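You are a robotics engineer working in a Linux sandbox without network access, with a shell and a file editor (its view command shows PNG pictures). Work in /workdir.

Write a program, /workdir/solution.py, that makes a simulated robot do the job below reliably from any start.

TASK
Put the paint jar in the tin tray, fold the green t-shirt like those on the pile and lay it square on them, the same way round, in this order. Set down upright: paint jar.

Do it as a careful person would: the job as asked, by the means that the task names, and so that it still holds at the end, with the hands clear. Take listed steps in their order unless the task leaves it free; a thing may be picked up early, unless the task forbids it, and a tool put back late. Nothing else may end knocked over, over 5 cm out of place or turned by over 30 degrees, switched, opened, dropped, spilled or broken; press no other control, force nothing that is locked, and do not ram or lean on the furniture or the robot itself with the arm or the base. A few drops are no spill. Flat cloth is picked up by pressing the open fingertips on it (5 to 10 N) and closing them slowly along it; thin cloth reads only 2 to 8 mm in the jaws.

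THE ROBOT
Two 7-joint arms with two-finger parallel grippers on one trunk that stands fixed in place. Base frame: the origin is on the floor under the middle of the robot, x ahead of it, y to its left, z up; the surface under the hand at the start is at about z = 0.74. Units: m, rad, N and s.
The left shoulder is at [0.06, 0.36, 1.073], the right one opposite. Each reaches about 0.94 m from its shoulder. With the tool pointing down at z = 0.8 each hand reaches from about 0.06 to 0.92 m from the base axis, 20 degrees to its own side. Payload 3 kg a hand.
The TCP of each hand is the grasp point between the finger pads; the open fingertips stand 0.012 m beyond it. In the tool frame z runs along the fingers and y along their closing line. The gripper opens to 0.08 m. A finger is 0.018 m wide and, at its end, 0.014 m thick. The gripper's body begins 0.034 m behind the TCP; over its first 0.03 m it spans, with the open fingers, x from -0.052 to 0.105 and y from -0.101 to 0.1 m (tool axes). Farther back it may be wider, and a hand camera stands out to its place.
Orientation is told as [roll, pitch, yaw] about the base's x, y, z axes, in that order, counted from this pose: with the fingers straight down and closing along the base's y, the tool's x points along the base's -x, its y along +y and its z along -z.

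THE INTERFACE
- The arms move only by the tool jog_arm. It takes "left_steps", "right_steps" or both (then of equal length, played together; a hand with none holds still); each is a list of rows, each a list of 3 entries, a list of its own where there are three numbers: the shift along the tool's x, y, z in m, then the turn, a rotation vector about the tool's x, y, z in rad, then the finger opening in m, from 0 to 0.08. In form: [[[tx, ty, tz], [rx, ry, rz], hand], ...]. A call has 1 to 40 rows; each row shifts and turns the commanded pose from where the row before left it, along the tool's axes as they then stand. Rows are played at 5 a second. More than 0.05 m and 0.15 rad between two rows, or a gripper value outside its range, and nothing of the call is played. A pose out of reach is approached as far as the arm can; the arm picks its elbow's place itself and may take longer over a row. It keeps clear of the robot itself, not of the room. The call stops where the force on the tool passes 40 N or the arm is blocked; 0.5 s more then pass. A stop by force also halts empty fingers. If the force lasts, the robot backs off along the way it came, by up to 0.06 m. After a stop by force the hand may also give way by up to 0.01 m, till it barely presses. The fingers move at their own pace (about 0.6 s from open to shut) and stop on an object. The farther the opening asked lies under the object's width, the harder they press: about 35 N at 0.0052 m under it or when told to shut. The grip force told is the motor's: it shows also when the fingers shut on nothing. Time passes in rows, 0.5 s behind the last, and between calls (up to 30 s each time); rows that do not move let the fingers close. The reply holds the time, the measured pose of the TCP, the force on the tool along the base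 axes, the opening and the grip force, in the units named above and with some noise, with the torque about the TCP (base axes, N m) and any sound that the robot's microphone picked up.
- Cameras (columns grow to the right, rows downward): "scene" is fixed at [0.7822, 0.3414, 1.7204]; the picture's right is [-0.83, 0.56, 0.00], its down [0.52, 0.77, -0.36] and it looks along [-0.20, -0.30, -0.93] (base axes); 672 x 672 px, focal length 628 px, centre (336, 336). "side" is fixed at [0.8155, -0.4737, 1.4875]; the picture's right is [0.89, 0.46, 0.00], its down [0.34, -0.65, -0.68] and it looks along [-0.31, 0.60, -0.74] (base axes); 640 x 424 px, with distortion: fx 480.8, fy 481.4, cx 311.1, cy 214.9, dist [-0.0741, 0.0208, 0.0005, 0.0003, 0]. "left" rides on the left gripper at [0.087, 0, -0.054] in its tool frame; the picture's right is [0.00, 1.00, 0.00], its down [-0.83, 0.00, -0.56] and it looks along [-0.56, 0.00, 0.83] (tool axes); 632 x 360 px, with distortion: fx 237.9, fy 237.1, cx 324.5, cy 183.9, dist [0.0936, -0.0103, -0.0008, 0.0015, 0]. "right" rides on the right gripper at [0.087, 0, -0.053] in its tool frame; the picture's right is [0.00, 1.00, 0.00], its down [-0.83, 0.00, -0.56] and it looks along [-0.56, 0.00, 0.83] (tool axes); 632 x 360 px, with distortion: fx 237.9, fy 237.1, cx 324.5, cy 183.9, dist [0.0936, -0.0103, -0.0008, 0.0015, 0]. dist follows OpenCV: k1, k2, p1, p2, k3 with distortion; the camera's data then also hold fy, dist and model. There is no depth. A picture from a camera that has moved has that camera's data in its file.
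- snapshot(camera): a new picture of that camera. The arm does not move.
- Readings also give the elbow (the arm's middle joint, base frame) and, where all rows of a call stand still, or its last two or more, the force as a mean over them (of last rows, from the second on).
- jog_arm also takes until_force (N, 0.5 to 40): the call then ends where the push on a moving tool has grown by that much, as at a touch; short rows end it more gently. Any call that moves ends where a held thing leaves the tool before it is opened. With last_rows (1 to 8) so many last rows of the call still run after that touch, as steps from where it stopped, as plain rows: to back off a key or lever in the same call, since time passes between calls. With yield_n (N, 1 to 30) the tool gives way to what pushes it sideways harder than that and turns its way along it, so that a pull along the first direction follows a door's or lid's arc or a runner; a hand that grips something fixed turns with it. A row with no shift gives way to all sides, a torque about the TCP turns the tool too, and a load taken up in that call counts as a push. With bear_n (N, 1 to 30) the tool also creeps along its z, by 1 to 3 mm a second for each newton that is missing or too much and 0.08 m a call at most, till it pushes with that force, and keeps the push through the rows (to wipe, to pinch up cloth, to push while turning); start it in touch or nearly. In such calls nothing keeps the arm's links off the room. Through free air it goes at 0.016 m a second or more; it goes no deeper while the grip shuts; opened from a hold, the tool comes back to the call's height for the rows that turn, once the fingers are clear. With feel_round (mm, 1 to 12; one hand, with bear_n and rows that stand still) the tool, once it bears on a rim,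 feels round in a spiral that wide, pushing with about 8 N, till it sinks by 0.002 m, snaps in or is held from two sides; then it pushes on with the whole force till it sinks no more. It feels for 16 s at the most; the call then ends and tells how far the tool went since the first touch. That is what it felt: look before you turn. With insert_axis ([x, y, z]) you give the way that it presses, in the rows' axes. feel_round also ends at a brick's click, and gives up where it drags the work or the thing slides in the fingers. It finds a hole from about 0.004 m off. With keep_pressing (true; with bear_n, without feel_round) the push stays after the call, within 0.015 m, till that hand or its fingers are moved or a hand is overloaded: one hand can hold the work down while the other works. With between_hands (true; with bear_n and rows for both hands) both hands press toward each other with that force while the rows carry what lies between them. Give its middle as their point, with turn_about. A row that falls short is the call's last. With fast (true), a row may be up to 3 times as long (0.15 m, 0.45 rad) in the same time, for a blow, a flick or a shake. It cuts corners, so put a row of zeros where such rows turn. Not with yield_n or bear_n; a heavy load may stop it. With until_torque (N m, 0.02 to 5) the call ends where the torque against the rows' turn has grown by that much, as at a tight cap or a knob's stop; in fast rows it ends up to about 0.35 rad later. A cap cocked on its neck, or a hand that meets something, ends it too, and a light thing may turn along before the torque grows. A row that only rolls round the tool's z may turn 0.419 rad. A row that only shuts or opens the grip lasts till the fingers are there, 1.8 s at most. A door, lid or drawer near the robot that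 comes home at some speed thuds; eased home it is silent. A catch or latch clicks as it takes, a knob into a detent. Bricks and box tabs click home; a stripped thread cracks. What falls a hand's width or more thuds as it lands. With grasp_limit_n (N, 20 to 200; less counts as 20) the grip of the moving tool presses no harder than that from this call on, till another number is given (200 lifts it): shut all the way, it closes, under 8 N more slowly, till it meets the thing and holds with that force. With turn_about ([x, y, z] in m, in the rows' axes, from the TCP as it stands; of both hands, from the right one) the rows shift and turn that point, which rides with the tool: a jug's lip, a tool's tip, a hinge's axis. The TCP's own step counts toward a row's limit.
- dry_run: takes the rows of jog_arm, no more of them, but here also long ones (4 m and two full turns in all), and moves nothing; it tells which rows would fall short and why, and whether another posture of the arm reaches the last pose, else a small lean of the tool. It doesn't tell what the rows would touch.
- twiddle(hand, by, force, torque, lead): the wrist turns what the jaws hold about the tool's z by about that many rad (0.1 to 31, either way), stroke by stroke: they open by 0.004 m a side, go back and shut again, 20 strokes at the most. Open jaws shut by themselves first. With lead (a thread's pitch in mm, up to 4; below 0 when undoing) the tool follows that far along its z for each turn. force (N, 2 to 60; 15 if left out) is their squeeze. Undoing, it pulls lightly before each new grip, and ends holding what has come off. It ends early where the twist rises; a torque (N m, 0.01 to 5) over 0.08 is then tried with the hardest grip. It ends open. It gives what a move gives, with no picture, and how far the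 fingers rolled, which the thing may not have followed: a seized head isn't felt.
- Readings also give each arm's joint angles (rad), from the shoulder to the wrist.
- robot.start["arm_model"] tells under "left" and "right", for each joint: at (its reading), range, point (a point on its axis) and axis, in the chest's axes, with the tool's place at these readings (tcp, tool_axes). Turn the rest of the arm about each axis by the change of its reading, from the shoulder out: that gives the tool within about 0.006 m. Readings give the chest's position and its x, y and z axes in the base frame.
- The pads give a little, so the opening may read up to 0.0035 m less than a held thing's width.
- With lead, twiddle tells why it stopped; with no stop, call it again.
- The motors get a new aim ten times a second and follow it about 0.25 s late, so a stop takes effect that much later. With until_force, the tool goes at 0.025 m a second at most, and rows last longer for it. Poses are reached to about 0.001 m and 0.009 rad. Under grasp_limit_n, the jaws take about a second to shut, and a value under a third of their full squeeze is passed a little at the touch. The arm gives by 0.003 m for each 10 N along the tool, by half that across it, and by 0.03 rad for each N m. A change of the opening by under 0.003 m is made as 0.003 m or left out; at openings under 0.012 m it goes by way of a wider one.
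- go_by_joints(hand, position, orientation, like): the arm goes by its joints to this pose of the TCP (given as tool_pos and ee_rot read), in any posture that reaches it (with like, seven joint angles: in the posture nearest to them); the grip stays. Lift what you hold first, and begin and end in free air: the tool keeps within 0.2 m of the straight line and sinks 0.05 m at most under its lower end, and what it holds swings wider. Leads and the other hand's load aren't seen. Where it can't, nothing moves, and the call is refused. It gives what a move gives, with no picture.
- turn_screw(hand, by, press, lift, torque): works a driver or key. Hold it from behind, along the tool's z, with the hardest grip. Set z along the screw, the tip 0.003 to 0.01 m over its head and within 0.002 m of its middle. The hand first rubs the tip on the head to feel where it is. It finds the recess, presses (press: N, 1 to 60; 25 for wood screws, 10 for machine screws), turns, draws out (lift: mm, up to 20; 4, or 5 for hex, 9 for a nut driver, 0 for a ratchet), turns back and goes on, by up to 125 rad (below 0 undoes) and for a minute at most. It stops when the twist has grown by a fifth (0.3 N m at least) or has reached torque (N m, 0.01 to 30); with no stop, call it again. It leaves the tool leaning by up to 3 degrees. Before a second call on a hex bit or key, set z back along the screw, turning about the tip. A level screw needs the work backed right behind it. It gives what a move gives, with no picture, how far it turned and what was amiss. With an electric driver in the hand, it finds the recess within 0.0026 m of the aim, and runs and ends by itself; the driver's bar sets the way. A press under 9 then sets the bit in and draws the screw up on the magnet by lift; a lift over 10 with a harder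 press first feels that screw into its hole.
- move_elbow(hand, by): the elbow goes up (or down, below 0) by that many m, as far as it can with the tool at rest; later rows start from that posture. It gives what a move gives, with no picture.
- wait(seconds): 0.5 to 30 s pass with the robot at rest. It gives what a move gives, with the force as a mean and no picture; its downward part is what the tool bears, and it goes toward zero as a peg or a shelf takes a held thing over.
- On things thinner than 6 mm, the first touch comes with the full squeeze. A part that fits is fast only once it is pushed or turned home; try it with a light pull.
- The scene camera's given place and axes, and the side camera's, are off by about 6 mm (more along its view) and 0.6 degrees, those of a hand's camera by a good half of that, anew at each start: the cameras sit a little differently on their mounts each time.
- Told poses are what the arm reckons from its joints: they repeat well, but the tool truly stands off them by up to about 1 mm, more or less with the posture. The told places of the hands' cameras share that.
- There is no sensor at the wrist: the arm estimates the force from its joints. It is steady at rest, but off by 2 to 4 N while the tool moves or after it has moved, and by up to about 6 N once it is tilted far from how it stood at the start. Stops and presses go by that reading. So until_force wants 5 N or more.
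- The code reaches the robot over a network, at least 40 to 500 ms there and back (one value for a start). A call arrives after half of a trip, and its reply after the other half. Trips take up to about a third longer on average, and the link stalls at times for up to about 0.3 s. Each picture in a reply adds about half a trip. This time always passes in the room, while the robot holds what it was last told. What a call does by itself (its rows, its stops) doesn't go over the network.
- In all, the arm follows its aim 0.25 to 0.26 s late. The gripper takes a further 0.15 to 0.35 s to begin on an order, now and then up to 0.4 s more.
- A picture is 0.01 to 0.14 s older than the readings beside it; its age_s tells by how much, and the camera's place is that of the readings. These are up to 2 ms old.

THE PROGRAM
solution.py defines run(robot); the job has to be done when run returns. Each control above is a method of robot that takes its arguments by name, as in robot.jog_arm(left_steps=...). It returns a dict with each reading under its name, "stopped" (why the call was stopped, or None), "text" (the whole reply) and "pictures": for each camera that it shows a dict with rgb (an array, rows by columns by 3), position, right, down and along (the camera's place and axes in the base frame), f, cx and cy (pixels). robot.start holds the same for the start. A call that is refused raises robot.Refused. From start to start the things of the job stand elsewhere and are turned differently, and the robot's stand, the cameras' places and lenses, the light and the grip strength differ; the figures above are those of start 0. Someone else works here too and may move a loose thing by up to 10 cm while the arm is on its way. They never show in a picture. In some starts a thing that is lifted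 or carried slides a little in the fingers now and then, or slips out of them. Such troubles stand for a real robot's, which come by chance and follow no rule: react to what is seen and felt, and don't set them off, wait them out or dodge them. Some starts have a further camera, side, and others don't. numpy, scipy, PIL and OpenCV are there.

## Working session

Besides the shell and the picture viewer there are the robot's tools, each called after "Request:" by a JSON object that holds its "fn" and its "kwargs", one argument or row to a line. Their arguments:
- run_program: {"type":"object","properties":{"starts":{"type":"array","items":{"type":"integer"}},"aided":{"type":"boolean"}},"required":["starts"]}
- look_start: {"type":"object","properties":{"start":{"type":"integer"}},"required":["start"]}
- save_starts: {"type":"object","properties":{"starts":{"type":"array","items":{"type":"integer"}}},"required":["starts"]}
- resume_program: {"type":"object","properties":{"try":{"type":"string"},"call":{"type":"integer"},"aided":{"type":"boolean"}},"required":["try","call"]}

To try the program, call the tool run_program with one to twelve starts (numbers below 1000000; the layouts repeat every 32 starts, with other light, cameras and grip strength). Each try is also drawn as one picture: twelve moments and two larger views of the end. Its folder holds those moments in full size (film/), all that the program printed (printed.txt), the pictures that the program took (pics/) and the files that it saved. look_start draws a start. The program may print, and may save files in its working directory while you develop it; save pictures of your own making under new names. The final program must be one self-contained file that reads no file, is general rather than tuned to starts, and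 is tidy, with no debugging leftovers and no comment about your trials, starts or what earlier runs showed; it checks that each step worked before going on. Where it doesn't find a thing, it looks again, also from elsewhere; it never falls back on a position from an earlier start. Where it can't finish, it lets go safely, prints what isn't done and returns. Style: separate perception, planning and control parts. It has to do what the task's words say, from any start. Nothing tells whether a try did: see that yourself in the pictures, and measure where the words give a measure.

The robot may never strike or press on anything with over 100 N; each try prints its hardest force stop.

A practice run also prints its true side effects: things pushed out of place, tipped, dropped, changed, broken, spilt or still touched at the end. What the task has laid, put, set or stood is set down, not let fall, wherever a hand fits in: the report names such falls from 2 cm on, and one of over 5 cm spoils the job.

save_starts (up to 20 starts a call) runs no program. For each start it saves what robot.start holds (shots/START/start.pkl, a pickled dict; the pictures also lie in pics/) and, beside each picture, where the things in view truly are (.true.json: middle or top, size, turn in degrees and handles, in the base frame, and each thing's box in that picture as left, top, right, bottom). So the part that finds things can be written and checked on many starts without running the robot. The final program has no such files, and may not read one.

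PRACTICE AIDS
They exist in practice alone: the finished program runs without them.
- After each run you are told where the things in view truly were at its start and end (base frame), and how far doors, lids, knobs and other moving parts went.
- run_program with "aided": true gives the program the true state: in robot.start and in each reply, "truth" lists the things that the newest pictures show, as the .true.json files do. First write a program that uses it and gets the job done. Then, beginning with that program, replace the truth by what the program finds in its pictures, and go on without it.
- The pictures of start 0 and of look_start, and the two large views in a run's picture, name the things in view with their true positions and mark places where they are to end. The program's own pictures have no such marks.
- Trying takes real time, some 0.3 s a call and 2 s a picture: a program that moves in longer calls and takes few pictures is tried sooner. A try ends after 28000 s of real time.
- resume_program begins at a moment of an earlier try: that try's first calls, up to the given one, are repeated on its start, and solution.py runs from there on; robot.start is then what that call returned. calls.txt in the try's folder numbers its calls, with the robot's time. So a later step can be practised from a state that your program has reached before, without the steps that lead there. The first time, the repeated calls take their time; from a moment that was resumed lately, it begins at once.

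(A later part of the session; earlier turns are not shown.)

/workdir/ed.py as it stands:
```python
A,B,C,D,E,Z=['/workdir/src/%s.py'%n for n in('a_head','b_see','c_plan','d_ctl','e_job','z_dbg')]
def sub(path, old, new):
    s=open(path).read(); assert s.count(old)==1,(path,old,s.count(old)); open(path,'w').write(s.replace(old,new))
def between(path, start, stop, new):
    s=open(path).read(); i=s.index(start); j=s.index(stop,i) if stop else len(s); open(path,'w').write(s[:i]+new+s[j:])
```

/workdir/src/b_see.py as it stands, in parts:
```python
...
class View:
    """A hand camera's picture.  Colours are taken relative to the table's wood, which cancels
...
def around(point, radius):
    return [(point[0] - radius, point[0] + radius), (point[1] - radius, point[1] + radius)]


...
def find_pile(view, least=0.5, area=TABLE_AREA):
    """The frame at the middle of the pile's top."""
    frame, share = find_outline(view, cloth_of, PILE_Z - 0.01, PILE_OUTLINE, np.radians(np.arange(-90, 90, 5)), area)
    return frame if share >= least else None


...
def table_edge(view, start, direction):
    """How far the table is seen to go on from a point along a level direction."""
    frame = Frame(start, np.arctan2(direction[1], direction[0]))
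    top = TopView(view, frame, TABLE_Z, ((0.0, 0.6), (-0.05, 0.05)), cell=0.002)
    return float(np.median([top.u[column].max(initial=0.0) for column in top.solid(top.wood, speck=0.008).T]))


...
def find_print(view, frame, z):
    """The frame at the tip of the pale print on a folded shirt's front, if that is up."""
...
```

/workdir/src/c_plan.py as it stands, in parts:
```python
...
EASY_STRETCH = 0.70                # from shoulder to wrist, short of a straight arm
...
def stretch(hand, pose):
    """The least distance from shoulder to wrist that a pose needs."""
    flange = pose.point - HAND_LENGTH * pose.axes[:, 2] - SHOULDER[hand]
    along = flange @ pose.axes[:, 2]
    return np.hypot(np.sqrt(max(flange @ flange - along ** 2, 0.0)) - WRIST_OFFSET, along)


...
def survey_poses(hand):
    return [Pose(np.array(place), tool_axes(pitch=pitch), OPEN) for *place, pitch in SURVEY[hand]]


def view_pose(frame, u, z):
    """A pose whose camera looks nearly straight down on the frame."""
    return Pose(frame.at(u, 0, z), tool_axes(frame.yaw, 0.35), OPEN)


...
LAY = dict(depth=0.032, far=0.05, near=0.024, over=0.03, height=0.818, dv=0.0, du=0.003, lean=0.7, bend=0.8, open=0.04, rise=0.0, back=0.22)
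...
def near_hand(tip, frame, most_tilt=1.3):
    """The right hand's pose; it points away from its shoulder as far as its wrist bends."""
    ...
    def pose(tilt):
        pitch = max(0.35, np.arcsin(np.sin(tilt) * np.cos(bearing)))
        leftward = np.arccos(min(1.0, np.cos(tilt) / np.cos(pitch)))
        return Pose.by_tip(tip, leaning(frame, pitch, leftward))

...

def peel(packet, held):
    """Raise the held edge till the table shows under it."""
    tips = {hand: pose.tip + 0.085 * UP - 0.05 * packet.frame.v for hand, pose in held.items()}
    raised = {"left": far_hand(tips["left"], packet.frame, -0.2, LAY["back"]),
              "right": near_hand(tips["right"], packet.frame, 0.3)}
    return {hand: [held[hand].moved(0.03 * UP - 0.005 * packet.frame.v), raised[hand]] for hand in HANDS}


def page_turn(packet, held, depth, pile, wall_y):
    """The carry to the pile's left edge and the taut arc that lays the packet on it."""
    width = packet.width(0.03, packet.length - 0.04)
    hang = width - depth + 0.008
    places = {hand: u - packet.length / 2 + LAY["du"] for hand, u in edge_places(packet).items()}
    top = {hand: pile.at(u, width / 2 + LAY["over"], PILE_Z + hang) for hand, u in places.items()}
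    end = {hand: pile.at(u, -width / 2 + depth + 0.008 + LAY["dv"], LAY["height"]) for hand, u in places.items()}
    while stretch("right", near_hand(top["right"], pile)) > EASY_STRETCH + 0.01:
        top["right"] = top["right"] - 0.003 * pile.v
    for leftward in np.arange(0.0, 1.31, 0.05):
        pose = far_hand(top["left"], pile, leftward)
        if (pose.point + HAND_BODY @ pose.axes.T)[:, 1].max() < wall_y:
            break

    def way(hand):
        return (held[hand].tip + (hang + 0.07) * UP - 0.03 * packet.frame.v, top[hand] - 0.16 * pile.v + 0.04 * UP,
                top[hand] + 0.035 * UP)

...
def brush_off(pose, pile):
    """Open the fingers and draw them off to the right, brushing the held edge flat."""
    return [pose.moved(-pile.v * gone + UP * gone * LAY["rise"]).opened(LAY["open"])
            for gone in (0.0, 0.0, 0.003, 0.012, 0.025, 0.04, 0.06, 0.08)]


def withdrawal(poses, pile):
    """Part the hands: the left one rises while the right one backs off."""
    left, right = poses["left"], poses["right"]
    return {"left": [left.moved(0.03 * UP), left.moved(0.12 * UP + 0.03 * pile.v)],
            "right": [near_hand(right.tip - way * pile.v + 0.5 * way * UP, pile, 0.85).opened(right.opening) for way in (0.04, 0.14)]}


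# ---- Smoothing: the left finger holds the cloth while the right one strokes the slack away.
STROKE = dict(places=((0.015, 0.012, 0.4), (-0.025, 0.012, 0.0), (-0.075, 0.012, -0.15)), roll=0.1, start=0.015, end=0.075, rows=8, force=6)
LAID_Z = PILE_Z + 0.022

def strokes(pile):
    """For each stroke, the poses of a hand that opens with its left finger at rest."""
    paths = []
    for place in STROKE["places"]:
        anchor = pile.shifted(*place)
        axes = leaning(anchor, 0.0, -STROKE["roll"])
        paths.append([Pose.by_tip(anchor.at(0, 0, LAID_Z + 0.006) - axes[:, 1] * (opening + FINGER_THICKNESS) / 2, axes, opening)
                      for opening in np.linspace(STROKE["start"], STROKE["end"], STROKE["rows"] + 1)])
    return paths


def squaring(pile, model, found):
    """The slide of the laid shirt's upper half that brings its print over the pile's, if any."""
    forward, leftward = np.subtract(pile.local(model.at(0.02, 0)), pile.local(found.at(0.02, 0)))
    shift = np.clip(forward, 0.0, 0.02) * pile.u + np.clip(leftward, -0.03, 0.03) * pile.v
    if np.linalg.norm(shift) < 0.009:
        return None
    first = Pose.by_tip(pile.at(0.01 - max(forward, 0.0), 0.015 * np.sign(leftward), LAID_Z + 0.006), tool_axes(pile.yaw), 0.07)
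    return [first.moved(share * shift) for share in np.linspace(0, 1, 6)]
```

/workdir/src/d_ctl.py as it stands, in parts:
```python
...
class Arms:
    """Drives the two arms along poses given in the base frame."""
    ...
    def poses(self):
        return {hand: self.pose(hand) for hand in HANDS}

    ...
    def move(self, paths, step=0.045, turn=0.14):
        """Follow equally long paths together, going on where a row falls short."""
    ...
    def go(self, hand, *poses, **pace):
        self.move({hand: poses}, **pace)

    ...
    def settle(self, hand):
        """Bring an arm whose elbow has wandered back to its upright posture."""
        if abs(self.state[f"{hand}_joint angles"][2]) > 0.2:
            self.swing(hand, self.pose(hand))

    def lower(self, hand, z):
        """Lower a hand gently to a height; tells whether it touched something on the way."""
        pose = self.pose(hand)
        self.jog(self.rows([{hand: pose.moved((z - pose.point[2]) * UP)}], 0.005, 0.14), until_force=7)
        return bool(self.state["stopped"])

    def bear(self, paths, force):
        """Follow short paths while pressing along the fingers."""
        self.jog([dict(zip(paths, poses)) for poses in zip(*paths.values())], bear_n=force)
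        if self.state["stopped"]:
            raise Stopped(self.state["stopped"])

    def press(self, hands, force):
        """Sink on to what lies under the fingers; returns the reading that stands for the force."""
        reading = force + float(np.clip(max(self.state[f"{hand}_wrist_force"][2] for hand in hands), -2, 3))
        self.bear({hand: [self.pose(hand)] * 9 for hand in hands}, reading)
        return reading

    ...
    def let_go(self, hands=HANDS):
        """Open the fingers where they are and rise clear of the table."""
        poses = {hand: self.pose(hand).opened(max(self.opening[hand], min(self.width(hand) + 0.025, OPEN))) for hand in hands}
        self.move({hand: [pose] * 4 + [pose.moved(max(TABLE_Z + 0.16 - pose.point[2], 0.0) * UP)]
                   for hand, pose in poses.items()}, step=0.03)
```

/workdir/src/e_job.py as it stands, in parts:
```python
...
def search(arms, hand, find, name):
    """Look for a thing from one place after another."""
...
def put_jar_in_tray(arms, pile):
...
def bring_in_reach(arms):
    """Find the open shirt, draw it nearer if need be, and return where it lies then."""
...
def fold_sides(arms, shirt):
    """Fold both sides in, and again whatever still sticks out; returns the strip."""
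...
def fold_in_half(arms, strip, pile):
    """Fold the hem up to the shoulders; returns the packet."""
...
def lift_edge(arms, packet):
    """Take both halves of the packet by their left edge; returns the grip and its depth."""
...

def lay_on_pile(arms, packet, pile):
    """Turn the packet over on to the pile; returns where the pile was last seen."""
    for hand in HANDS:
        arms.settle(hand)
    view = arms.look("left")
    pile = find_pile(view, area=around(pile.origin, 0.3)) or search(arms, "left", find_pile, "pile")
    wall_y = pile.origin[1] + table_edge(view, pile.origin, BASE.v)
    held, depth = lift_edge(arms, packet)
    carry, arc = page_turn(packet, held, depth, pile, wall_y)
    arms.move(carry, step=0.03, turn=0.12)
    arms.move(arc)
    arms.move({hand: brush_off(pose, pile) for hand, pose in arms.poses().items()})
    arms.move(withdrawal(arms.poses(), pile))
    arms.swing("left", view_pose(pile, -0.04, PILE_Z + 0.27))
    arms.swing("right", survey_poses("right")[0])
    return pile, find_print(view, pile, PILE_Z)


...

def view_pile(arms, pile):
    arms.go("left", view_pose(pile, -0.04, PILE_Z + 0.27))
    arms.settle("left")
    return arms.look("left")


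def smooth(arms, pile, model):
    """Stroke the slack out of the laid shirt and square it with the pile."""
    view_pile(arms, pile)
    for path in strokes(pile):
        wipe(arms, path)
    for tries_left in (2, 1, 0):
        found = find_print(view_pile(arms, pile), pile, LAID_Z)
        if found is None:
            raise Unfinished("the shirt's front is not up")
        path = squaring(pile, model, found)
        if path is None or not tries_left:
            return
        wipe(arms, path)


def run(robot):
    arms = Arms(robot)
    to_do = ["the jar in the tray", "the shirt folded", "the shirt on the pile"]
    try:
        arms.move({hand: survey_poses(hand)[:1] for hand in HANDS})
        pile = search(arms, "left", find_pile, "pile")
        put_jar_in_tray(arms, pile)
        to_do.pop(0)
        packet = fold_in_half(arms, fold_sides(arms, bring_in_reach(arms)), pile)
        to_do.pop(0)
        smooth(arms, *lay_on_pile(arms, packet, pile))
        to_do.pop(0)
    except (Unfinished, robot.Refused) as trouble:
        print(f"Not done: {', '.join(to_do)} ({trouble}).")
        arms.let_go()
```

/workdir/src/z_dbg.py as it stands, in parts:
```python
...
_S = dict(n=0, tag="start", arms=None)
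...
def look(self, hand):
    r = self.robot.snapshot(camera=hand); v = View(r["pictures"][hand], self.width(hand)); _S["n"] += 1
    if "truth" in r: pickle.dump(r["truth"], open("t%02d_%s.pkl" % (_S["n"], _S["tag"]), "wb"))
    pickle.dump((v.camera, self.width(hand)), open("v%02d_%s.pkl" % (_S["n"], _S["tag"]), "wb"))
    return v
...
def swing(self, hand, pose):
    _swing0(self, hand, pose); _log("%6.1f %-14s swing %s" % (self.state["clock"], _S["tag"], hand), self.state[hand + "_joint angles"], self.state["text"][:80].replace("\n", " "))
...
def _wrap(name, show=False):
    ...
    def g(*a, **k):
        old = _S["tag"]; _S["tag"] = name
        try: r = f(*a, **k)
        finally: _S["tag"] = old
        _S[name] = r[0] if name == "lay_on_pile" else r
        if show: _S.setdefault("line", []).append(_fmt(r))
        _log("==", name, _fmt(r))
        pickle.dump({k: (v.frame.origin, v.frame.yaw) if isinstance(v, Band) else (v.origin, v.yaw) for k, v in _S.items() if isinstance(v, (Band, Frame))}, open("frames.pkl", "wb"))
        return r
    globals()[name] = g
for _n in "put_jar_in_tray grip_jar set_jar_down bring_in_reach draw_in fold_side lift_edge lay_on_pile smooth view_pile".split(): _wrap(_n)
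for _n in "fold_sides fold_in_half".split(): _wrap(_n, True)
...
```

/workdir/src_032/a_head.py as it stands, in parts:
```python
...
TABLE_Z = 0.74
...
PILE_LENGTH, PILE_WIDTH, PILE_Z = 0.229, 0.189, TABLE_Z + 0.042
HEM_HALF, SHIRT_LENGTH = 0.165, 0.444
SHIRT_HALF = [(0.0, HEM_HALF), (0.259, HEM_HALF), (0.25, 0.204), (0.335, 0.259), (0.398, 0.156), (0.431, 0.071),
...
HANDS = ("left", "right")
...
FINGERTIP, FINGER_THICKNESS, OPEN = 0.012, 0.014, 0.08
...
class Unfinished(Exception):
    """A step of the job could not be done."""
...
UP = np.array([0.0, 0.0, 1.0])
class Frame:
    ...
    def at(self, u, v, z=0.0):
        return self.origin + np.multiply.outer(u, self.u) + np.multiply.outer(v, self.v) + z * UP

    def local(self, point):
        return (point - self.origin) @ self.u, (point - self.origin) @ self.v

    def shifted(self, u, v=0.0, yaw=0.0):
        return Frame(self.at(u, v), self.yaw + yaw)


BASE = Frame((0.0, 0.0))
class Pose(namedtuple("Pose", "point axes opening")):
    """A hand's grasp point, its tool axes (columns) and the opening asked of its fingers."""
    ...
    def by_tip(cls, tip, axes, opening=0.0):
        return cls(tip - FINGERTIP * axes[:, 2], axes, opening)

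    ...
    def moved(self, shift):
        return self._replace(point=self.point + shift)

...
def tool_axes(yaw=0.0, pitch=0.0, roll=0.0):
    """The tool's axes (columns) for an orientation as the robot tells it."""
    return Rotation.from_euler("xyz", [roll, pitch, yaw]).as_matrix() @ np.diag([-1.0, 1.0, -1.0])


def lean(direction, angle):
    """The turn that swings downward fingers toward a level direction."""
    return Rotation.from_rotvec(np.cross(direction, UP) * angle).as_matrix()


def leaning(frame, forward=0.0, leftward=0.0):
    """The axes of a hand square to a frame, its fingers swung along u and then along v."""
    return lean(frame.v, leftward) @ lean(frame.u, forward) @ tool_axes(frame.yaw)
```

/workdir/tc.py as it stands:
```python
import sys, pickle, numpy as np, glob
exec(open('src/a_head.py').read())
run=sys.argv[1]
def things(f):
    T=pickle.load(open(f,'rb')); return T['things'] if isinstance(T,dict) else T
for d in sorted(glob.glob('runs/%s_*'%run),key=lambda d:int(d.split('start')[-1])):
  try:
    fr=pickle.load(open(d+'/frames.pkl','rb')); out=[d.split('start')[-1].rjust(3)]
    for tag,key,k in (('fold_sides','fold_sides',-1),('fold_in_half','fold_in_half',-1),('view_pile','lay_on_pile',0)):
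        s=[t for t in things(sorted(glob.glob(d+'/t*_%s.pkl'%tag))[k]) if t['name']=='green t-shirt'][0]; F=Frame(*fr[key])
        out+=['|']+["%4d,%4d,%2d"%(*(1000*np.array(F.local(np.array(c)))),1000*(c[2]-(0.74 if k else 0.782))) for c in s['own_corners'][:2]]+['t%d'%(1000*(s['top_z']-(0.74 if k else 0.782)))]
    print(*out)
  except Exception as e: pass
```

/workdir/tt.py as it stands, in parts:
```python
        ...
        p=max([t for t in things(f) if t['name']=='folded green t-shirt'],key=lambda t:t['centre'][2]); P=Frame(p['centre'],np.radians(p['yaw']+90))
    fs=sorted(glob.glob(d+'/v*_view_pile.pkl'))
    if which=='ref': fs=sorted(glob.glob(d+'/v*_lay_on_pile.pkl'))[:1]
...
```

```bash
cd /workdir && python3 - <<'EOF'
exec(open('/workdir/ed.py').read())
sub(C,'''    while stretch("right", near_hand(top["right"], pile)) > EASY_STRETCH + 0.01:
        top["right"] = top["right"] - 0.003 * pile.v
''','''    top["right"] = top["right"] - shortfall(top["right"], pile) * pile.v
''')
sub(C,'''def peel(packet, held):''','''def shortfall(tip, frame):
    """How far a place lies to the left of the right hand's reach."""
    for way in np.arange(0.0, 0.25, 0.003):
        if stretch("right", near_hand(tip - way * frame.v, frame)) < EASY_STRETCH + 0.01:
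            break
    return way


def slide_distance(pile):
    """How far the pile has to come to the right for both hands to lay a shirt on it."""
    way = shortfall(pile.at(LAY["near"] - PILE_LENGTH / 2, PILE_WIDTH / 2 + LAY["over"], PILE_Z + 0.16), pile)
    return way - 0.015 if way > 0.04 else 0.0


def pile_push(pile, side, distance):
    """The open hand beside the pile's left (1) or right (-1) side, and after pushing it away."""
    axes = lean(pile.v, 0.15 if side > 0 else 0.3) @ tool_axes(pile.yaw + np.pi / 2 + side * PILE_TAPER)
    return [Pose.by_tip(pile.at(0, side * (PILE_WIDTH / 2 + 0.006 + gap), TABLE_Z + 0.008), axes, OPEN)
            for gap in (0.012 if side > 0 else 0.035, -distance)]


def peel(packet, held):''')
sub(A,'HEM_HALF, SHIRT_LENGTH =','PILE_TAPER = 0.08\nHEM_HALF, SHIRT_LENGTH =')
between(C,'def strokes(pile)','def squaring','''def print_offset(pile, model, found):
    """How far (u, v) the laid shirt's chest lies off that of the shirt under it."""
    return np.subtract(pile.local(found.at(0.02, 0)), pile.local(model.at(0.02, 0)))


def strokes(pile, offset):
    """For each stroke, the poses of a hand that opens with its left finger at rest."""
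    paths = []
    for place in STROKE["places"]:
        anchor = pile.shifted(*offset).shifted(*place)
        axes = leaning(anchor, 0.0, -STROKE["roll"])
        paths.append([Pose.by_tip(anchor.at(0, 0, LAID_Z + 0.006) - axes[:, 1] * (opening + FINGER_THICKNESS) / 2, axes, opening)
                      for opening in np.linspace(STROKE["start"], STROKE["end"], STROKE["rows"] + 1)])
    return paths


''')
between(C,'def squaring',None,'''def squaring(pile, offset):
    """The slide that brings the laid shirt's upper half over the pile's, if one is needed."""
    shift = np.clip(-1.5 * offset, (0.0, -0.03), (0.02, 0.03))
    if np.hypot(*shift) < 0.012:
        return None
    start = pile.shifted(*offset).at(0.01, 0.015 * np.sign(shift[1]), LAID_Z + 0.006)
    first = Pose.by_tip(start, tool_axes(pile.yaw), 0.07)
    return [first.moved(share * (shift[0] * pile.u + shift[1] * pile.v)) for share in np.linspace(0, 1, 6)]


''')
sub(C,'places=((0.015, 0.012, 0.4), (-0.025, 0.012, 0.0), (-0.075, 0.012, -0.15)), roll=0.1','places=((0.015, 0.005, 0.4), (-0.025, 0.005, 0.0), (-0.075, 0.005, -0.15)), roll=0.12')
between(E,'def lay_on_pile',None,'''def view_pile(arms, pile):
    arms.go("left", view_pose(pile, -0.04, PILE_Z + 0.27))
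    arms.settle("left")
    return arms.look("left")


def measure_pile(arms, pile):
    """The pile as it lies now, the print on its top shirt and the y of the wall beside it."""
    for _ in range(3):
        view = view_pile(arms, pile)
        seen = find_pile(view, area=around(pile.origin, 0.3))
        model = seen and find_print(view, seen, PILE_Z)
        if model:
            return seen, model, seen.origin[1] + table_edge(view, seen.origin, BASE.v)
        pile = search(arms, "left", find_pile, "pile")
    raise Unfinished("the pile's top could not be made out")


def push_pile(arms, pile, side, distance):
    """Slide the pile along the table with two fingertips."""
    beside, after = pile_push(pile, side, distance)
    arms.go("left", beside.moved(0.14 * UP - 0.05 * pile.v), beside.moved(0.07 * UP))
    if arms.lower("left", beside.point[2]):
        raise Unfinished("there is no room for the fingers beside the pile")
    arms.go("left", after, step=0.006)
    clear = after.moved(0.015 * side * pile.v)
    arms.go("left", clear, clear.moved(0.12 * UP))


def lay_on_pile(arms, packet, pile, wall_y):
    """Turn the packet over on to the pile."""
    arms.settle("right")
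    held, depth = lift_edge(arms, packet)
    carry, arc = page_turn(packet, held, depth, pile, wall_y)
    arms.move(carry, step=0.03, turn=0.12)
    arms.move(arc)
    arms.move({hand: brush_off(pose, pile) for hand, pose in arms.poses().items()})
    arms.move(withdrawal(arms.poses(), pile))
    arms.swing("left", view_pose(pile, -0.04, PILE_Z + 0.27))
    arms.swing("right", survey_poses("right")[0])


def wipe(arms, path):
    """Press the left fingertips on the laid shirt and follow a short path."""
    arms.go("left", path[0].moved(0.03 * UP), path[0])
    force = arms.press(["left"], STROKE["force"])
    sunk = arms.pose("left").point - path[0].point
    arms.bear({"left": [pose.moved(sunk) for pose in path[1:]]}, force)
    arms.go("left", arms.pose("left").moved(0.04 * UP))


def laid_offset(arms, pile, model):
    found = find_print(view_pile(arms, pile), pile, LAID_Z)
    if found is None:
        raise Unfinished("the shirt does not lie front up on the pile")
    return print_offset(pile, model, found)


def smooth(arms, pile, model):
    """Stroke the slack out of the laid shirt and square it with the pile."""
    for path in strokes(pile, laid_offset(arms, pile, model)):
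        wipe(arms, path)
    for slides_left in (2, 1, 0):
        offset = laid_offset(arms, pile, model)
        path = squaring(pile, offset)
        if path is None or not slides_left:
            break
        wipe(arms, path)
    if np.abs(offset).max() > 0.025:
        raise Unfinished("the shirt does not lie square on the pile")


def stack(arms, packet, pile):
    """Lay the packet on the pile; a pile out of reach is slid nearer for that, and back."""
    home, model, wall_y = measure_pile(arms, pile)
    pile, distance = home, slide_distance(home)
    if distance:
        push_pile(arms, home, 1, distance)
        pile, model, _ = measure_pile(arms, home.shifted(0, -distance))
    lay_on_pile(arms, packet, pile, wall_y)
    smooth(arms, pile, model)
    if distance:
        push_pile(arms, pile, -1, pile.local(home.origin)[1])
        view_pile(arms, home)


def run(robot):
    arms = Arms(robot)
    to_do = ["the jar in the tray", "the shirt folded", "the shirt on the pile"]
    try:
        arms.move({hand: survey_poses(hand)[:1] for hand in HANDS})
        pile = search(arms, "left", find_pile, "pile")
        put_jar_in_tray(arms, pile)
        to_do.pop(0)
        packet = fold_in_half(arms, fold_sides(arms, bring_in_reach(arms)), pile)
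        to_do.pop(0)
        stack(arms, packet, pile)
    except (Unfinished, robot.Refused) as trouble:
        print(f"Not done: {', '.join(to_do)} ({trouble}).")
        arms.let_go()
''')
sub(Z,'        _S[name] = r[0] if name == "lay_on_pile" else r\n','        _S[name] = r\n        if name == "measure_pile": _S["lay_on_pile"] = r[0]\n        if name == "lay_on_pile": _S[name] = a[2]\n')
sub(Z,'lay_on_pile smooth view_pile".split()','lay_on_pile smooth measure_pile push_pile stack".split()')
EOF
sed -i 's/v\*_view_pile.pkl/v*_smooth.pkl/; s/t\*_lay_on_pile.pkl.))\[:1\]/t*_measure_pile.pkl'"'"'))[-1:]/; s/v\*_lay_on_pile.pkl.))\[:1\]/v*_measure_pile.pkl'"'"'))[-1:]/' tt.py vv.py; sed -i "s/'view_pile'/'smooth'/" tc.py; grep -n "measure_pile\|_smooth" tt.py vv.py | cut -c1-140; ./mk.sh src/z_dbg.py
```

```text
tt.py:11:    for f in sorted(glob.glob(d+'/t*_measure_pile.pkl'))[-1:]:
tt.py:13:    fs=sorted(glob.glob(d+'/v*_smooth.pkl'))
tt.py:14:    if which=='ref': fs=sorted(glob.glob(d+'/v*_measure_pile.pkl'))[-1:]
vv.py:15:        else: f,F,uc,r,z=sorted(glob.glob(d+'/v*_smooth.pkl'))[int(name[4:])],fr['lay_on_pile'],0,0.16,0.797
```

Request:
{"fn": "run_program", "kwargs": {
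  "starts": [27,59,15,20,21,23,25,28,30,31],
  "aided": true
}}

```text
start 27: the program ran to its end; ended at 186 s after 99 calls; force stops 0; side effects: none; picture: runs/038_start27/film.png
truly, at the start (base frame, m): paint jar middle [0.711, 0.314, 0.764], turned 139.0 degrees; tin tray top [0.839, 0.388, 0.744], turned -116.0 degrees; green t-shirt middle [0.669, -0.074, 0.742], its own corners (two of the hem, then the upper outer ends) [[0.436, -0.239, 0.742], [0.439, 0.094, 0.742], [0.786, 0.178, 0.743], [0.782, -0.327, 0.743]], the middle of its top edge [0.872, -0.075, 0.742], 100% lying open; folded green t-shirt middle [0.576, 0.492, 0.771], turned -81.0 degrees; folded green t-shirt middle [0.578, 0.49, 0.75], turned -84.0 degrees; tin tray middle [0.839, 0.388, 0.75], turned -116.0 degrees
truly, at the end (base frame, m): paint jar middle [0.839, 0.39, 0.768], turned 139.0 degrees; tin tray top [0.839, 0.388, 0.744], turned -116.0 degrees; green t-shirt middle [0.578, 0.488, 0.794], its own corners (two of the hem, then the upper outer ends) [[0.665, 0.567, 0.783], [0.669, 0.42, 0.788], [0.578, 0.492, 0.791], [0.62, 0.471, 0.783]], the middle of its top edge [0.693, 0.51, 0.783], 29% lying open; folded green t-shirt middle [0.584, 0.491, 0.771], turned -79.0 degrees; folded green t-shirt middle [0.584, 0.498, 0.75], turned -81.0 degrees; tin tray middle [0.839, 0.388, 0.75], turned -116.0 degrees
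B(len 0.436 w 0.189 0.178) B(len 0.224 w 0.189 0.185)

start 59: the program ran to its end; ended at 101 s after 55 calls; force stops 0; side effects: none; picture: runs/038_start59/film.png
truly, at the start (base frame, m): paint jar middle [0.711, 0.314, 0.764], turned 139.0 degrees; tin tray top [0.839, 0.388, 0.744], turned -116.0 degrees; green t-shirt middle [0.669, -0.074, 0.742], its own corners (two of the hem, then the upper outer ends) [[0.436, -0.239, 0.742], [0.439, 0.094, 0.742], [0.786, 0.178, 0.743], [0.782, -0.327, 0.743]], the middle of its top edge [0.872, -0.075, 0.742], 100% lying open; folded green t-shirt middle [0.576, 0.492, 0.771], turned -81.0 degrees; folded green t-shirt middle [0.578, 0.49, 0.75], turned -84.0 degrees
truly, at the end (base frame, m): paint jar middle [0.843, 0.393, 0.768], turned 139.0 degrees; tin tray top [0.839, 0.388, 0.744], turned -116.0 degrees; green t-shirt middle [0.608, -0.079, 0.752], its own corners (two of the hem, then the upper outer ends) [[0.701, -0.162, 0.768], [0.708, -0.016, 0.763], [0.643, -0.043, 0.75], [0.64, -0.117, 0.753]], the middle of its top edge [0.722, -0.072, 0.742], 28% lying open; folded green t-shirt middle [0.576, 0.492, 0.771], turned -81.0 degrees; folded green t-shirt middle [0.578, 0.49, 0.75], turned -84.0 degrees; tin tray middle [0.839, 0.388, 0.75], turned -116.0 degrees
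Not done: the shirt on the pile (there is no room for the fingers beside the pile).
B(len 0.435 w 0.190 0.179) B(len 0.219 w 0.189 0.193)

start 15: the program ran to its end; ended at 145 s after 86 calls; force stops 0; side effects: none; picture: runs/038_start15/film.png
truly, at the start (base frame, m): paint jar middle [0.776, 0.197, 0.764], turned 40.0 degrees; tin tray top [0.821, 0.336, 0.744], turned -90.0 degrees; green t-shirt middle [0.646, -0.152, 0.742], its own corners (two of the hem, then the upper outer ends) [[0.394, -0.286, 0.742], [0.439, 0.044, 0.742], [0.793, 0.083, 0.743], [0.726, -0.417, 0.743]], the middle of its top edge [0.847, -0.179, 0.742], 100% lying open; folded green t-shirt middle [0.511, 0.311, 0.771], turned -91.0 degrees; folded green t-shirt middle [0.509, 0.301, 0.75], turned -93.0 degrees; tin tray middle [0.821, 0.336, 0.75], turned -90.0 degrees
truly, at the end (base frame, m): paint jar middle [0.823, 0.343, 0.768], turned 42.0 degrees; tin tray top [0.821, 0.336, 0.744], turned -90.0 degrees; green t-shirt middle [0.499, 0.304, 0.793], its own corners (two of the hem, then the upper outer ends) [[0.608, 0.369, 0.783], [0.595, 0.219, 0.787], [0.518, 0.299, 0.79], [0.511, 0.252, 0.782]], the middle of its top edge [0.608, 0.316, 0.789], 27% lying open; folded green t-shirt middle [0.511, 0.311, 0.771], turned -91.0 degrees; folded green t-shirt middle [0.509, 0.301, 0.75], turned -93.0 degrees
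B(len 0.434 w 0.181 0.180) B(len 0.222 w 0.187 0.182)

start 20: the program ran to its end; ended at 153 s after 82 calls; force stops 0; side effects: none; picture: runs/038_start20/film.png
truly, at the start (base frame, m): paint jar middle [0.787, 0.154, 0.764], turned 171.0 degrees; tin tray top [0.82, 0.343, 0.744], turned -57.0 degrees; green t-shirt middle [0.605, -0.183, 0.742], its own corners (two of the hem, then the upper outer ends) [[0.379, -0.357, 0.742], [0.368, -0.025, 0.742], [0.711, 0.073, 0.743], [0.729, -0.431, 0.743]], the middle of its top edge [0.808, -0.176, 0.742], 100% lying open; folded green t-shirt middle [0.516, 0.228, 0.771], turned -81.0 degrees; folded green t-shirt middle [0.518, 0.226, 0.75], turned -83.0 degrees; tin tray middle [0.82, 0.343, 0.75], turned -57.0 degrees
truly, at the end (base frame, m): paint jar middle [0.817, 0.34, 0.768], turned 171.0 degrees; tin tray top [0.82, 0.343, 0.744], turned -57.0 degrees; green t-shirt middle [0.507, 0.208, 0.792], its own corners (two of the hem, then the upper outer ends) [[0.593, 0.296, 0.783], [0.584, 0.136, 0.773], [0.567, 0.184, 0.787], [0.509, 0.18, 0.783]], the middle of its top edge [0.612, 0.248, 0.784], 28% lying open; folded green t-shirt middle [0.516, 0.228, 0.771], turned -81.0 degrees; folded green t-shirt middle [0.518, 0.226, 0.75], turned -83.0 degrees
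B(len 0.439 w 0.178 0.184) B(len 0.230 w 0.179 0.185)

start 21: the program ran to its end; ended at 136 s after 81 calls; force stops 0; side effects: none; picture: runs/038_start21/film.png
truly, at the start (base frame, m): paint jar middle [0.758, 0.176, 0.764], turned 106.0 degrees; tin tray top [0.853, 0.301, 0.744], turned -98.0 degrees; green t-shirt middle [0.608, -0.168, 0.742], its own corners (two of the hem, then the upper outer ends) [[0.387, -0.348, 0.742], [0.367, -0.016, 0.742], [0.706, 0.091, 0.743], [0.739, -0.412, 0.743]], the middle of its top edge [0.811, -0.155, 0.742], 100% lying open; folded green t-shirt middle [0.512, 0.299, 0.771], turned -81.0 degrees; folded green t-shirt middle [0.514, 0.297, 0.75], turned -83.0 degrees
truly, at the end (base frame, m): paint jar middle [0.853, 0.304, 0.768], turned 106.0 degrees; tin tray top [0.853, 0.301, 0.744], turned -98.0 degrees; green t-shirt middle [0.502, 0.289, 0.793], its own corners (two of the hem, then the upper outer ends) [[0.597, 0.395, 0.779], [0.606, 0.222, 0.788], [0.544, 0.27, 0.787], [0.524, 0.256, 0.783]], the middle of its top edge [0.607, 0.311, 0.79], 29% lying open; folded green t-shirt middle [0.512, 0.3, 0.771], turned -81.0 degrees; folded green t-shirt middle [0.514, 0.297, 0.75], turned -83.0 degrees
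B(len 0.434 w 0.181 0.182) B(len 0.217 w 0.187 0.184)

start 23: the program ran to its end; ended at 157 s after 88 calls; force stops 0; side effects: none; picture: runs/038_start23/film.png
truly, at the start (base frame, m): paint jar middle [0.707, 0.155, 0.764], turned -31.0 degrees; tin tray top [0.85, 0.328, 0.744], turned -54.0 degrees; green t-shirt middle [0.675, -0.161, 0.742], its own corners (two of the hem, then the upper outer ends) [[0.443, -0.327, 0.742], [0.444, 0.006, 0.742], [0.79, 0.091, 0.743], [0.789, -0.414, 0.743]], the middle of its top edge [0.878, -0.162, 0.742], 100% lying open; folded green t-shirt middle [0.506, 0.234, 0.771], turned -82.0 degrees; folded green t-shirt middle [0.508, 0.231, 0.75], turned -85.0 degrees; tin tray middle [0.85, 0.328, 0.75], turned -54.0 degrees
truly, at the end (base frame, m): paint jar middle [0.845, 0.329, 0.768], turned -31.0 degrees; tin tray top [0.85, 0.328, 0.744], turned -54.0 degrees; green t-shirt middle [0.495, 0.228, 0.794], its own corners (two of the hem, then the upper outer ends) [[0.572, 0.29, 0.784], [0.577, 0.182, 0.787], [0.547, 0.187, 0.793], [0.519, 0.209, 0.783]], the middle of its top edge [0.612, 0.246, 0.784], 28% lying open; folded green t-shirt middle [0.506, 0.234, 0.771], turned -82.0 degrees; folded green t-shirt middle [0.508, 0.231, 0.75], turned -85.0 degrees
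B(len 0.441 w 0.180 0.182) B(len 0.233 w 0.179 0.188)

start 25: the program ran to its end; ended at 158 s after 82 calls; force stops 0; side effects: none; picture: runs/038_start25/film.png
truly, at the start (base frame, m): paint jar middle [0.701, 0.183, 0.764], turned 18.0 degrees; tin tray top [0.723, 0.324, 0.744], turned -75.0 degrees; green t-shirt middle [0.511, -0.137, 0.742], its own corners (two of the hem, then the upper outer ends) [[0.273, -0.295, 0.742], [0.286, 0.038, 0.742], [0.636, 0.11, 0.743], [0.616, -0.394, 0.743]], the middle of its top edge [0.714, -0.145, 0.742], 100% lying open; folded green t-shirt middle [0.431, 0.298, 0.771], turned -86.0 degrees; folded green t-shirt middle [0.433, 0.292, 0.75], turned -88.0 degrees; tin tray middle [0.723, 0.324, 0.75], turned -75.0 degrees
truly, at the end (base frame, m): paint jar middle [0.72, 0.322, 0.768], turned 18.0 degrees; tin tray top [0.723, 0.324, 0.744], turned -75.0 degrees; green t-shirt middle [0.424, 0.287, 0.793], its own corners (two of the hem, then the upper outer ends) [[0.517, 0.362, 0.783], [0.52, 0.2, 0.787], [0.45, 0.332, 0.793], [0.447, 0.249, 0.783]], the middle of its top edge [0.533, 0.31, 0.788], 28% lying open; folded green t-shirt middle [0.431, 0.298, 0.771], turned -86.0 degrees; folded green t-shirt middle [0.433, 0.292, 0.75], turned -88.0 degrees
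B(len 0.434 w 0.173 0.179) B(len 0.214 w 0.183 0.181)

start 28: the program ran to its end; ended at 151 s after 83 calls; force stops 0; side effects: none; picture: runs/038_start28/film.png
truly, at the start (base frame, m): paint jar middle [0.674, 0.169, 0.764], turned 141.0 degrees; tin tray top [0.675, 0.388, 0.744], turned -114.0 degrees; green t-shirt middle [0.529, -0.177, 0.742], its own corners (two of the hem, then the upper outer ends) [[0.3, -0.347, 0.742], [0.295, -0.014, 0.742], [0.64, 0.077, 0.743], [0.648, -0.428, 0.743]], the middle of its top edge [0.732, -0.174, 0.742], 100% lying open; folded green t-shirt middle [0.43, 0.283, 0.771], turned -102.0 degrees; folded green t-shirt middle [0.427, 0.272, 0.75], turned -105.0 degrees; tin tray middle [0.675, 0.388, 0.75], turned -114.0 degrees
truly, at the end (base frame, m): paint jar middle [0.678, 0.388, 0.768], turned 141.0 degrees; tin tray top [0.675, 0.388, 0.744], turned -114.0 degrees; green t-shirt middle [0.415, 0.281, 0.794], its own corners (two of the hem, then the upper outer ends) [[0.519, 0.286, 0.783], [0.493, 0.199, 0.788], [0.451, 0.322, 0.794], [0.421, 0.215, 0.783]], the middle of its top edge [0.527, 0.273, 0.785], 26% lying open; folded green t-shirt middle [0.43, 0.283, 0.771], turned -102.0 degrees; folded green t-shirt middle [0.427, 0.272, 0.75], turned -105.0 degrees; tin tray middle [0.675, 0.388, 0.75], turned -114.0 degrees
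B(len 0.432 w 0.174 0.179) B(len 0.221 w 0.175 0.178)

start 30: the program ran to its end; ended at 146 s after 83 calls; force stops 0; side effects: none; picture: runs/038_start30/film.png
truly, at the start (base frame, m): paint jar middle [0.715, 0.168, 0.764], turned -178.0 degrees; tin tray top [0.843, 0.34, 0.744], turned -130.0 degrees; green t-shirt middle [0.599, -0.161, 0.742], its own corners (two of the hem, then the upper outer ends) [[0.381, -0.344, 0.742], [0.355, -0.012, 0.742], [0.694, 0.1, 0.743], [0.733, -0.403, 0.743]], the middle of its top edge [0.801, -0.145, 0.742], 100% lying open; folded green t-shirt middle [0.529, 0.238, 0.771], turned -77.0 degrees; folded green t-shirt middle [0.531, 0.236, 0.75], turned -79.0 degrees; tin tray middle [0.843, 0.34, 0.75], turned -130.0 degrees
truly, at the end (base frame, m): paint jar middle [0.843, 0.336, 0.768], turned -178.0 degrees; tin tray top [0.843, 0.34, 0.744], turned -130.0 degrees; green t-shirt middle [0.525, 0.232, 0.792], its own corners (two of the hem, then the upper outer ends) [[0.603, 0.332, 0.783], [0.641, 0.175, 0.787], [0.573, 0.211, 0.787], [0.55, 0.217, 0.782]], the middle of its top edge [0.632, 0.259, 0.787], 29% lying open; folded green t-shirt middle [0.529, 0.238, 0.771], turned -77.0 degrees; folded green t-shirt middle [0.531, 0.236, 0.75], turned -79.0 degrees
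B(len 0.435 w 0.173 0.179) B(len 0.217 w 0.182 0.181)

start 31: the program ran to its end; ended at 148 s after 89 calls; force stops 0; side effects: none; picture: runs/038_start31/film.png
truly, at the start (base frame, m): paint jar middle [0.769, 0.119, 0.764], turned 55.0 degrees; tin tray top [0.719, 0.353, 0.744], turned -125.0 degrees; green t-shirt middle [0.55, -0.159, 0.742], its own corners (two of the hem, then the upper outer ends) [[0.341, -0.353, 0.742], [0.3, -0.023, 0.742], [0.633, 0.105, 0.743], [0.695, -0.396, 0.743]], the middle of its top edge [0.751, -0.134, 0.742], 100% lying open; folded green t-shirt middle [0.419, 0.309, 0.771], turned -93.0 degrees; folded green t-shirt middle [0.417, 0.298, 0.75], turned -96.0 degrees; tin tray middle [0.719, 0.353, 0.75], turned -125.0 degrees
truly, at the end (base frame, m): paint jar middle [0.72, 0.353, 0.768], turned 55.0 degrees; tin tray top [0.719, 0.353, 0.744], turned -125.0 degrees; green t-shirt middle [0.4, 0.3, 0.792], its own corners (two of the hem, then the upper outer ends) [[0.495, 0.349, 0.783], [0.503, 0.232, 0.791], [0.442, 0.262, 0.788], [0.405, 0.265, 0.783]], the middle of its top edge [0.512, 0.309, 0.788], 29% lying open; folded green t-shirt middle [0.419, 0.309, 0.771], turned -93.0 degrees; folded green t-shirt middle [0.417, 0.298, 0.75], turned -96.0 degrees
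B(len 0.439 w 0.169 0.183) B(len 0.219 w 0.185 0.190)
```

```bash
cd /workdir && python3 tt.py last 0,-1; python3 vv.py last pile0,pile-1
```

```text
 15 print  11,  7 -8.1 c -14,2 neck 94,23 top 43 u -103..86 v -94..102
 15 print   9,-10 -9.1 c -11,-7 neck 96,6 top 35 u -102..90 v -110..92
 20 print -12,-17  1.8 c -13,-19 neck 96,-1 top 43 u -97..73 v -126..81
 20 print   9,-12  6.8 c -12,-18 neck 97,4 top 35 u -98..77 v -122..82
 21 print  -1, -6 -3.6 c -14,-6 neck 95,0 top 40 u -111..95 v -106..91
 21 print   6, -8 -4.3 c -11,-8 neck 95,-3 top 32 u -107..101 v -112..86
 23 print  18,-28 -9.6 c -12,-12 neck 106,-15 top 39 u -101..100 v -99..88
 23 print  20,-11 -2.9 c -11,-4 neck 106,-2 top 33 u -100..100 v -96..93
 25 print   6,-13 -4.7 c -8,-14 neck 102,-5 top 39 u -107..91 v -113..91
 25 print   8, -4  3.3 c -7,-10 neck 102,4 top 37 u -108..91 v -110..96
 27 print  20,-19 -8.9 c -7,-10 neck 108,-17 top 49 u -102..98 v -114..91
 27 print  21, -5 -3.4 c -5,-2 neck 110,-1 top 43 u -101..103 v -91..95
 28 print   8,  9 -3.0 c -14,0 neck 96,22 top 40 u -117..94 v -83..91
 28 print   8, -6 -5.4 c -14,-5 neck 96,10 top 35 u -117..94 v -92..88
 30 print  12,-29 -4.8 c -5,-20 neck 103,-18 top 38 u -91..101 v -111..84
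 30 print  14,-12 -2.8 c -5,-4 neck 105,-2 top 34 u -91..97 v -104..104
 31 print   5,-13 -3.2 c -19,-7 neck 91,8 top 40 u -129..90 v -102..99
 31 print   5,-15 -0.5 c -18,-9 neck 92,4 top 31 u -129..90 v -111..100
```

View /workdir/tmp/a.png

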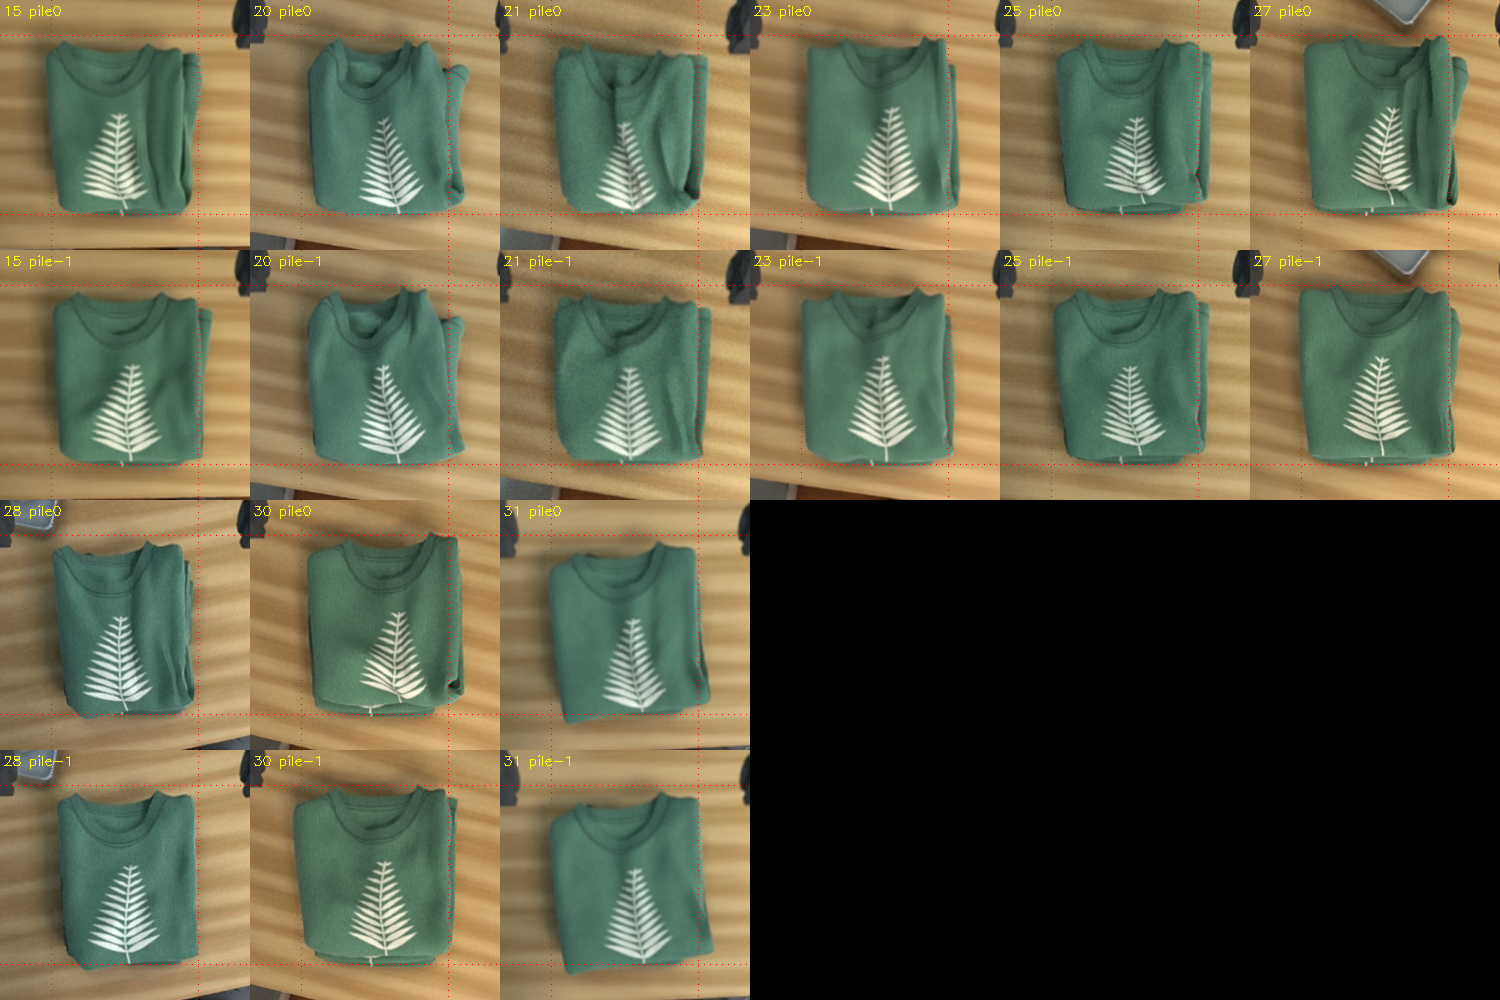

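```bash
cd /workdir && grep -E "push_pile|measure" runs/038_start59/log.txt | cut -c1-220; grep -E "push_pile|measure" runs/038_start27/log.txt | cut -c1-150; python3 tt.py 038 ref; python3 - <<'EOF'
import pickle,glob,numpy as np
exec(open('/workdir/src/a_head.py').read()+open('/workdir/src/b_see.py').read())
for s in (27,59):
    v=View(*pickle.load(open(sorted(glob.glob('/workdir/runs/038_start%d/v*_measure_pile.pkl'%s))[0],'rb'))); P=find_pile(v); print(s,P.origin,P.yaw,P.origin[1]+table_edge(v,P.origin,BASE.v))
EOF
```

```text
  93.3 measure_pile   n1   gap 0.001 l [0.541 0.491 1.052] w0.0794 F[-2  2 -1] el 0.38 q -0.1 -0.1 -0.0 1.4 | 
== measure_pile 
  97.3 push_pile      n15  gap 0.007 l [0.564 0.604 0.831] w0.0794 F[  1 -11   4] el 0.41 q -0.1 -0.3 -0.1 0.5 | 
  98.4 push_pile      n15 {'until_force': 7} gap 0.070 l [0.564 0.604 0.829] w0.0794 F[-3 -1 -1] el 0.41 q -0.1 -0.3 -0.1 0.5 | stopped in row 2 (left hand): the force on the tool changed by as much as was as
  85.6 measure_pile   n1   gap 0.001 l [0.533 0.488 1.052] w0.0800 F[ 0 -1  1] el 0.38 q -0.1 -0.2 -0.0 1.4 | 
== measure_pile 
  89.4 push_pile      n15  gap 0.002 l [0.557 0.602 0.83 ] w0.0800 F[-1  0  0] el 0.41 q -0.1 -0.3 -0.0 0.5 | 
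  93.0 push_pile      n15 {'until_force': 7} gap 0.001 l [0.557 0.602 0.761] w0.0800 F[-2 -1  2] el 0.42 q -0.1 -0.3 0.0 0.3 | 
  97.9 push_pile      n22  gap 0.001 l [0.578 0.474 0.76 ] w0.0800 F[-1  2  1] el 0.36 q 0.1 -0.3 0.0 0.3 | 
  99.3 push_pile      n4   gap 0.001 l [0.575 0.489 0.88 ] w0.0800 F[-1  0 -1] el 0.36 q 0.2 -0.4 -0.1 0.6 | 
== push_pile 
 102.5 measure_pile   n13  gap 0.002 l [0.553 0.37  1.051] w0.0800 F[-1  1 -1] el 0.36 q 0.1 -0.2 0.1 1.4 | 
== measure_pile 
 170.6 push_pile      n14  gap 0.002 l [0.629 0.237 0.83 ] w0.0800 F[-1 -1  2] el 0.21 q 0.8 -0.6 0.1 0.8 | 
 174.2 push_pile      n15 {'until_force': 7} gap 0.001 l [0.628 0.238 0.759] w0.0800 F[-2 -1  3] el 0.18 q 0.9 -0.6 0.3 0.7 | 
 179.9 push_pile      n26  gap 0.002 l [0.597 0.39  0.759] w0.0800 F[-1 -1  1] el 0.23 q 0.7 -0.6 0.3 0.5 | 
 181.3 push_pile      n4   gap 0.002 l [0.6   0.376 0.879] w0.0800 F[-2  0 -1] el 0.26 q 0.9 -0.8 0.1 0.7 | 
== push_pile 
 15 print   8, -8 -9.0 seen pile  -2,  5  0.0
 20 print   7, -7 -8.7 seen pile   1, -4  0.5
 21 print   7, -7 -8.6 seen pile  -1,  4  0.5
 23 print   7, -7 -8.7 seen pile  -3, -0  0.4
 25 print   7, -6 -8.8 seen pile   0, -1  0.3
 27 print   8, -8 -8.7 seen pile  -2,  0  0.1
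 28 print   7, -7 -9.0 seen pile   1, -0 -0.3
 30 print   7, -7 -8.9 seen pile   1, -5  0.6
 31 print   8, -7 -8.7 seen pile  -3, -0  0.2
 59 print   7, -7 -8.7 seen pile   6,  6  0.2
27 [0.57486652 0.49172591 0.        ] 0.15480210408199643 0.6437259124193275
59 [0.58055814 0.49869106 0.        ] 0.16111788276658565 0.6486910592491948
```

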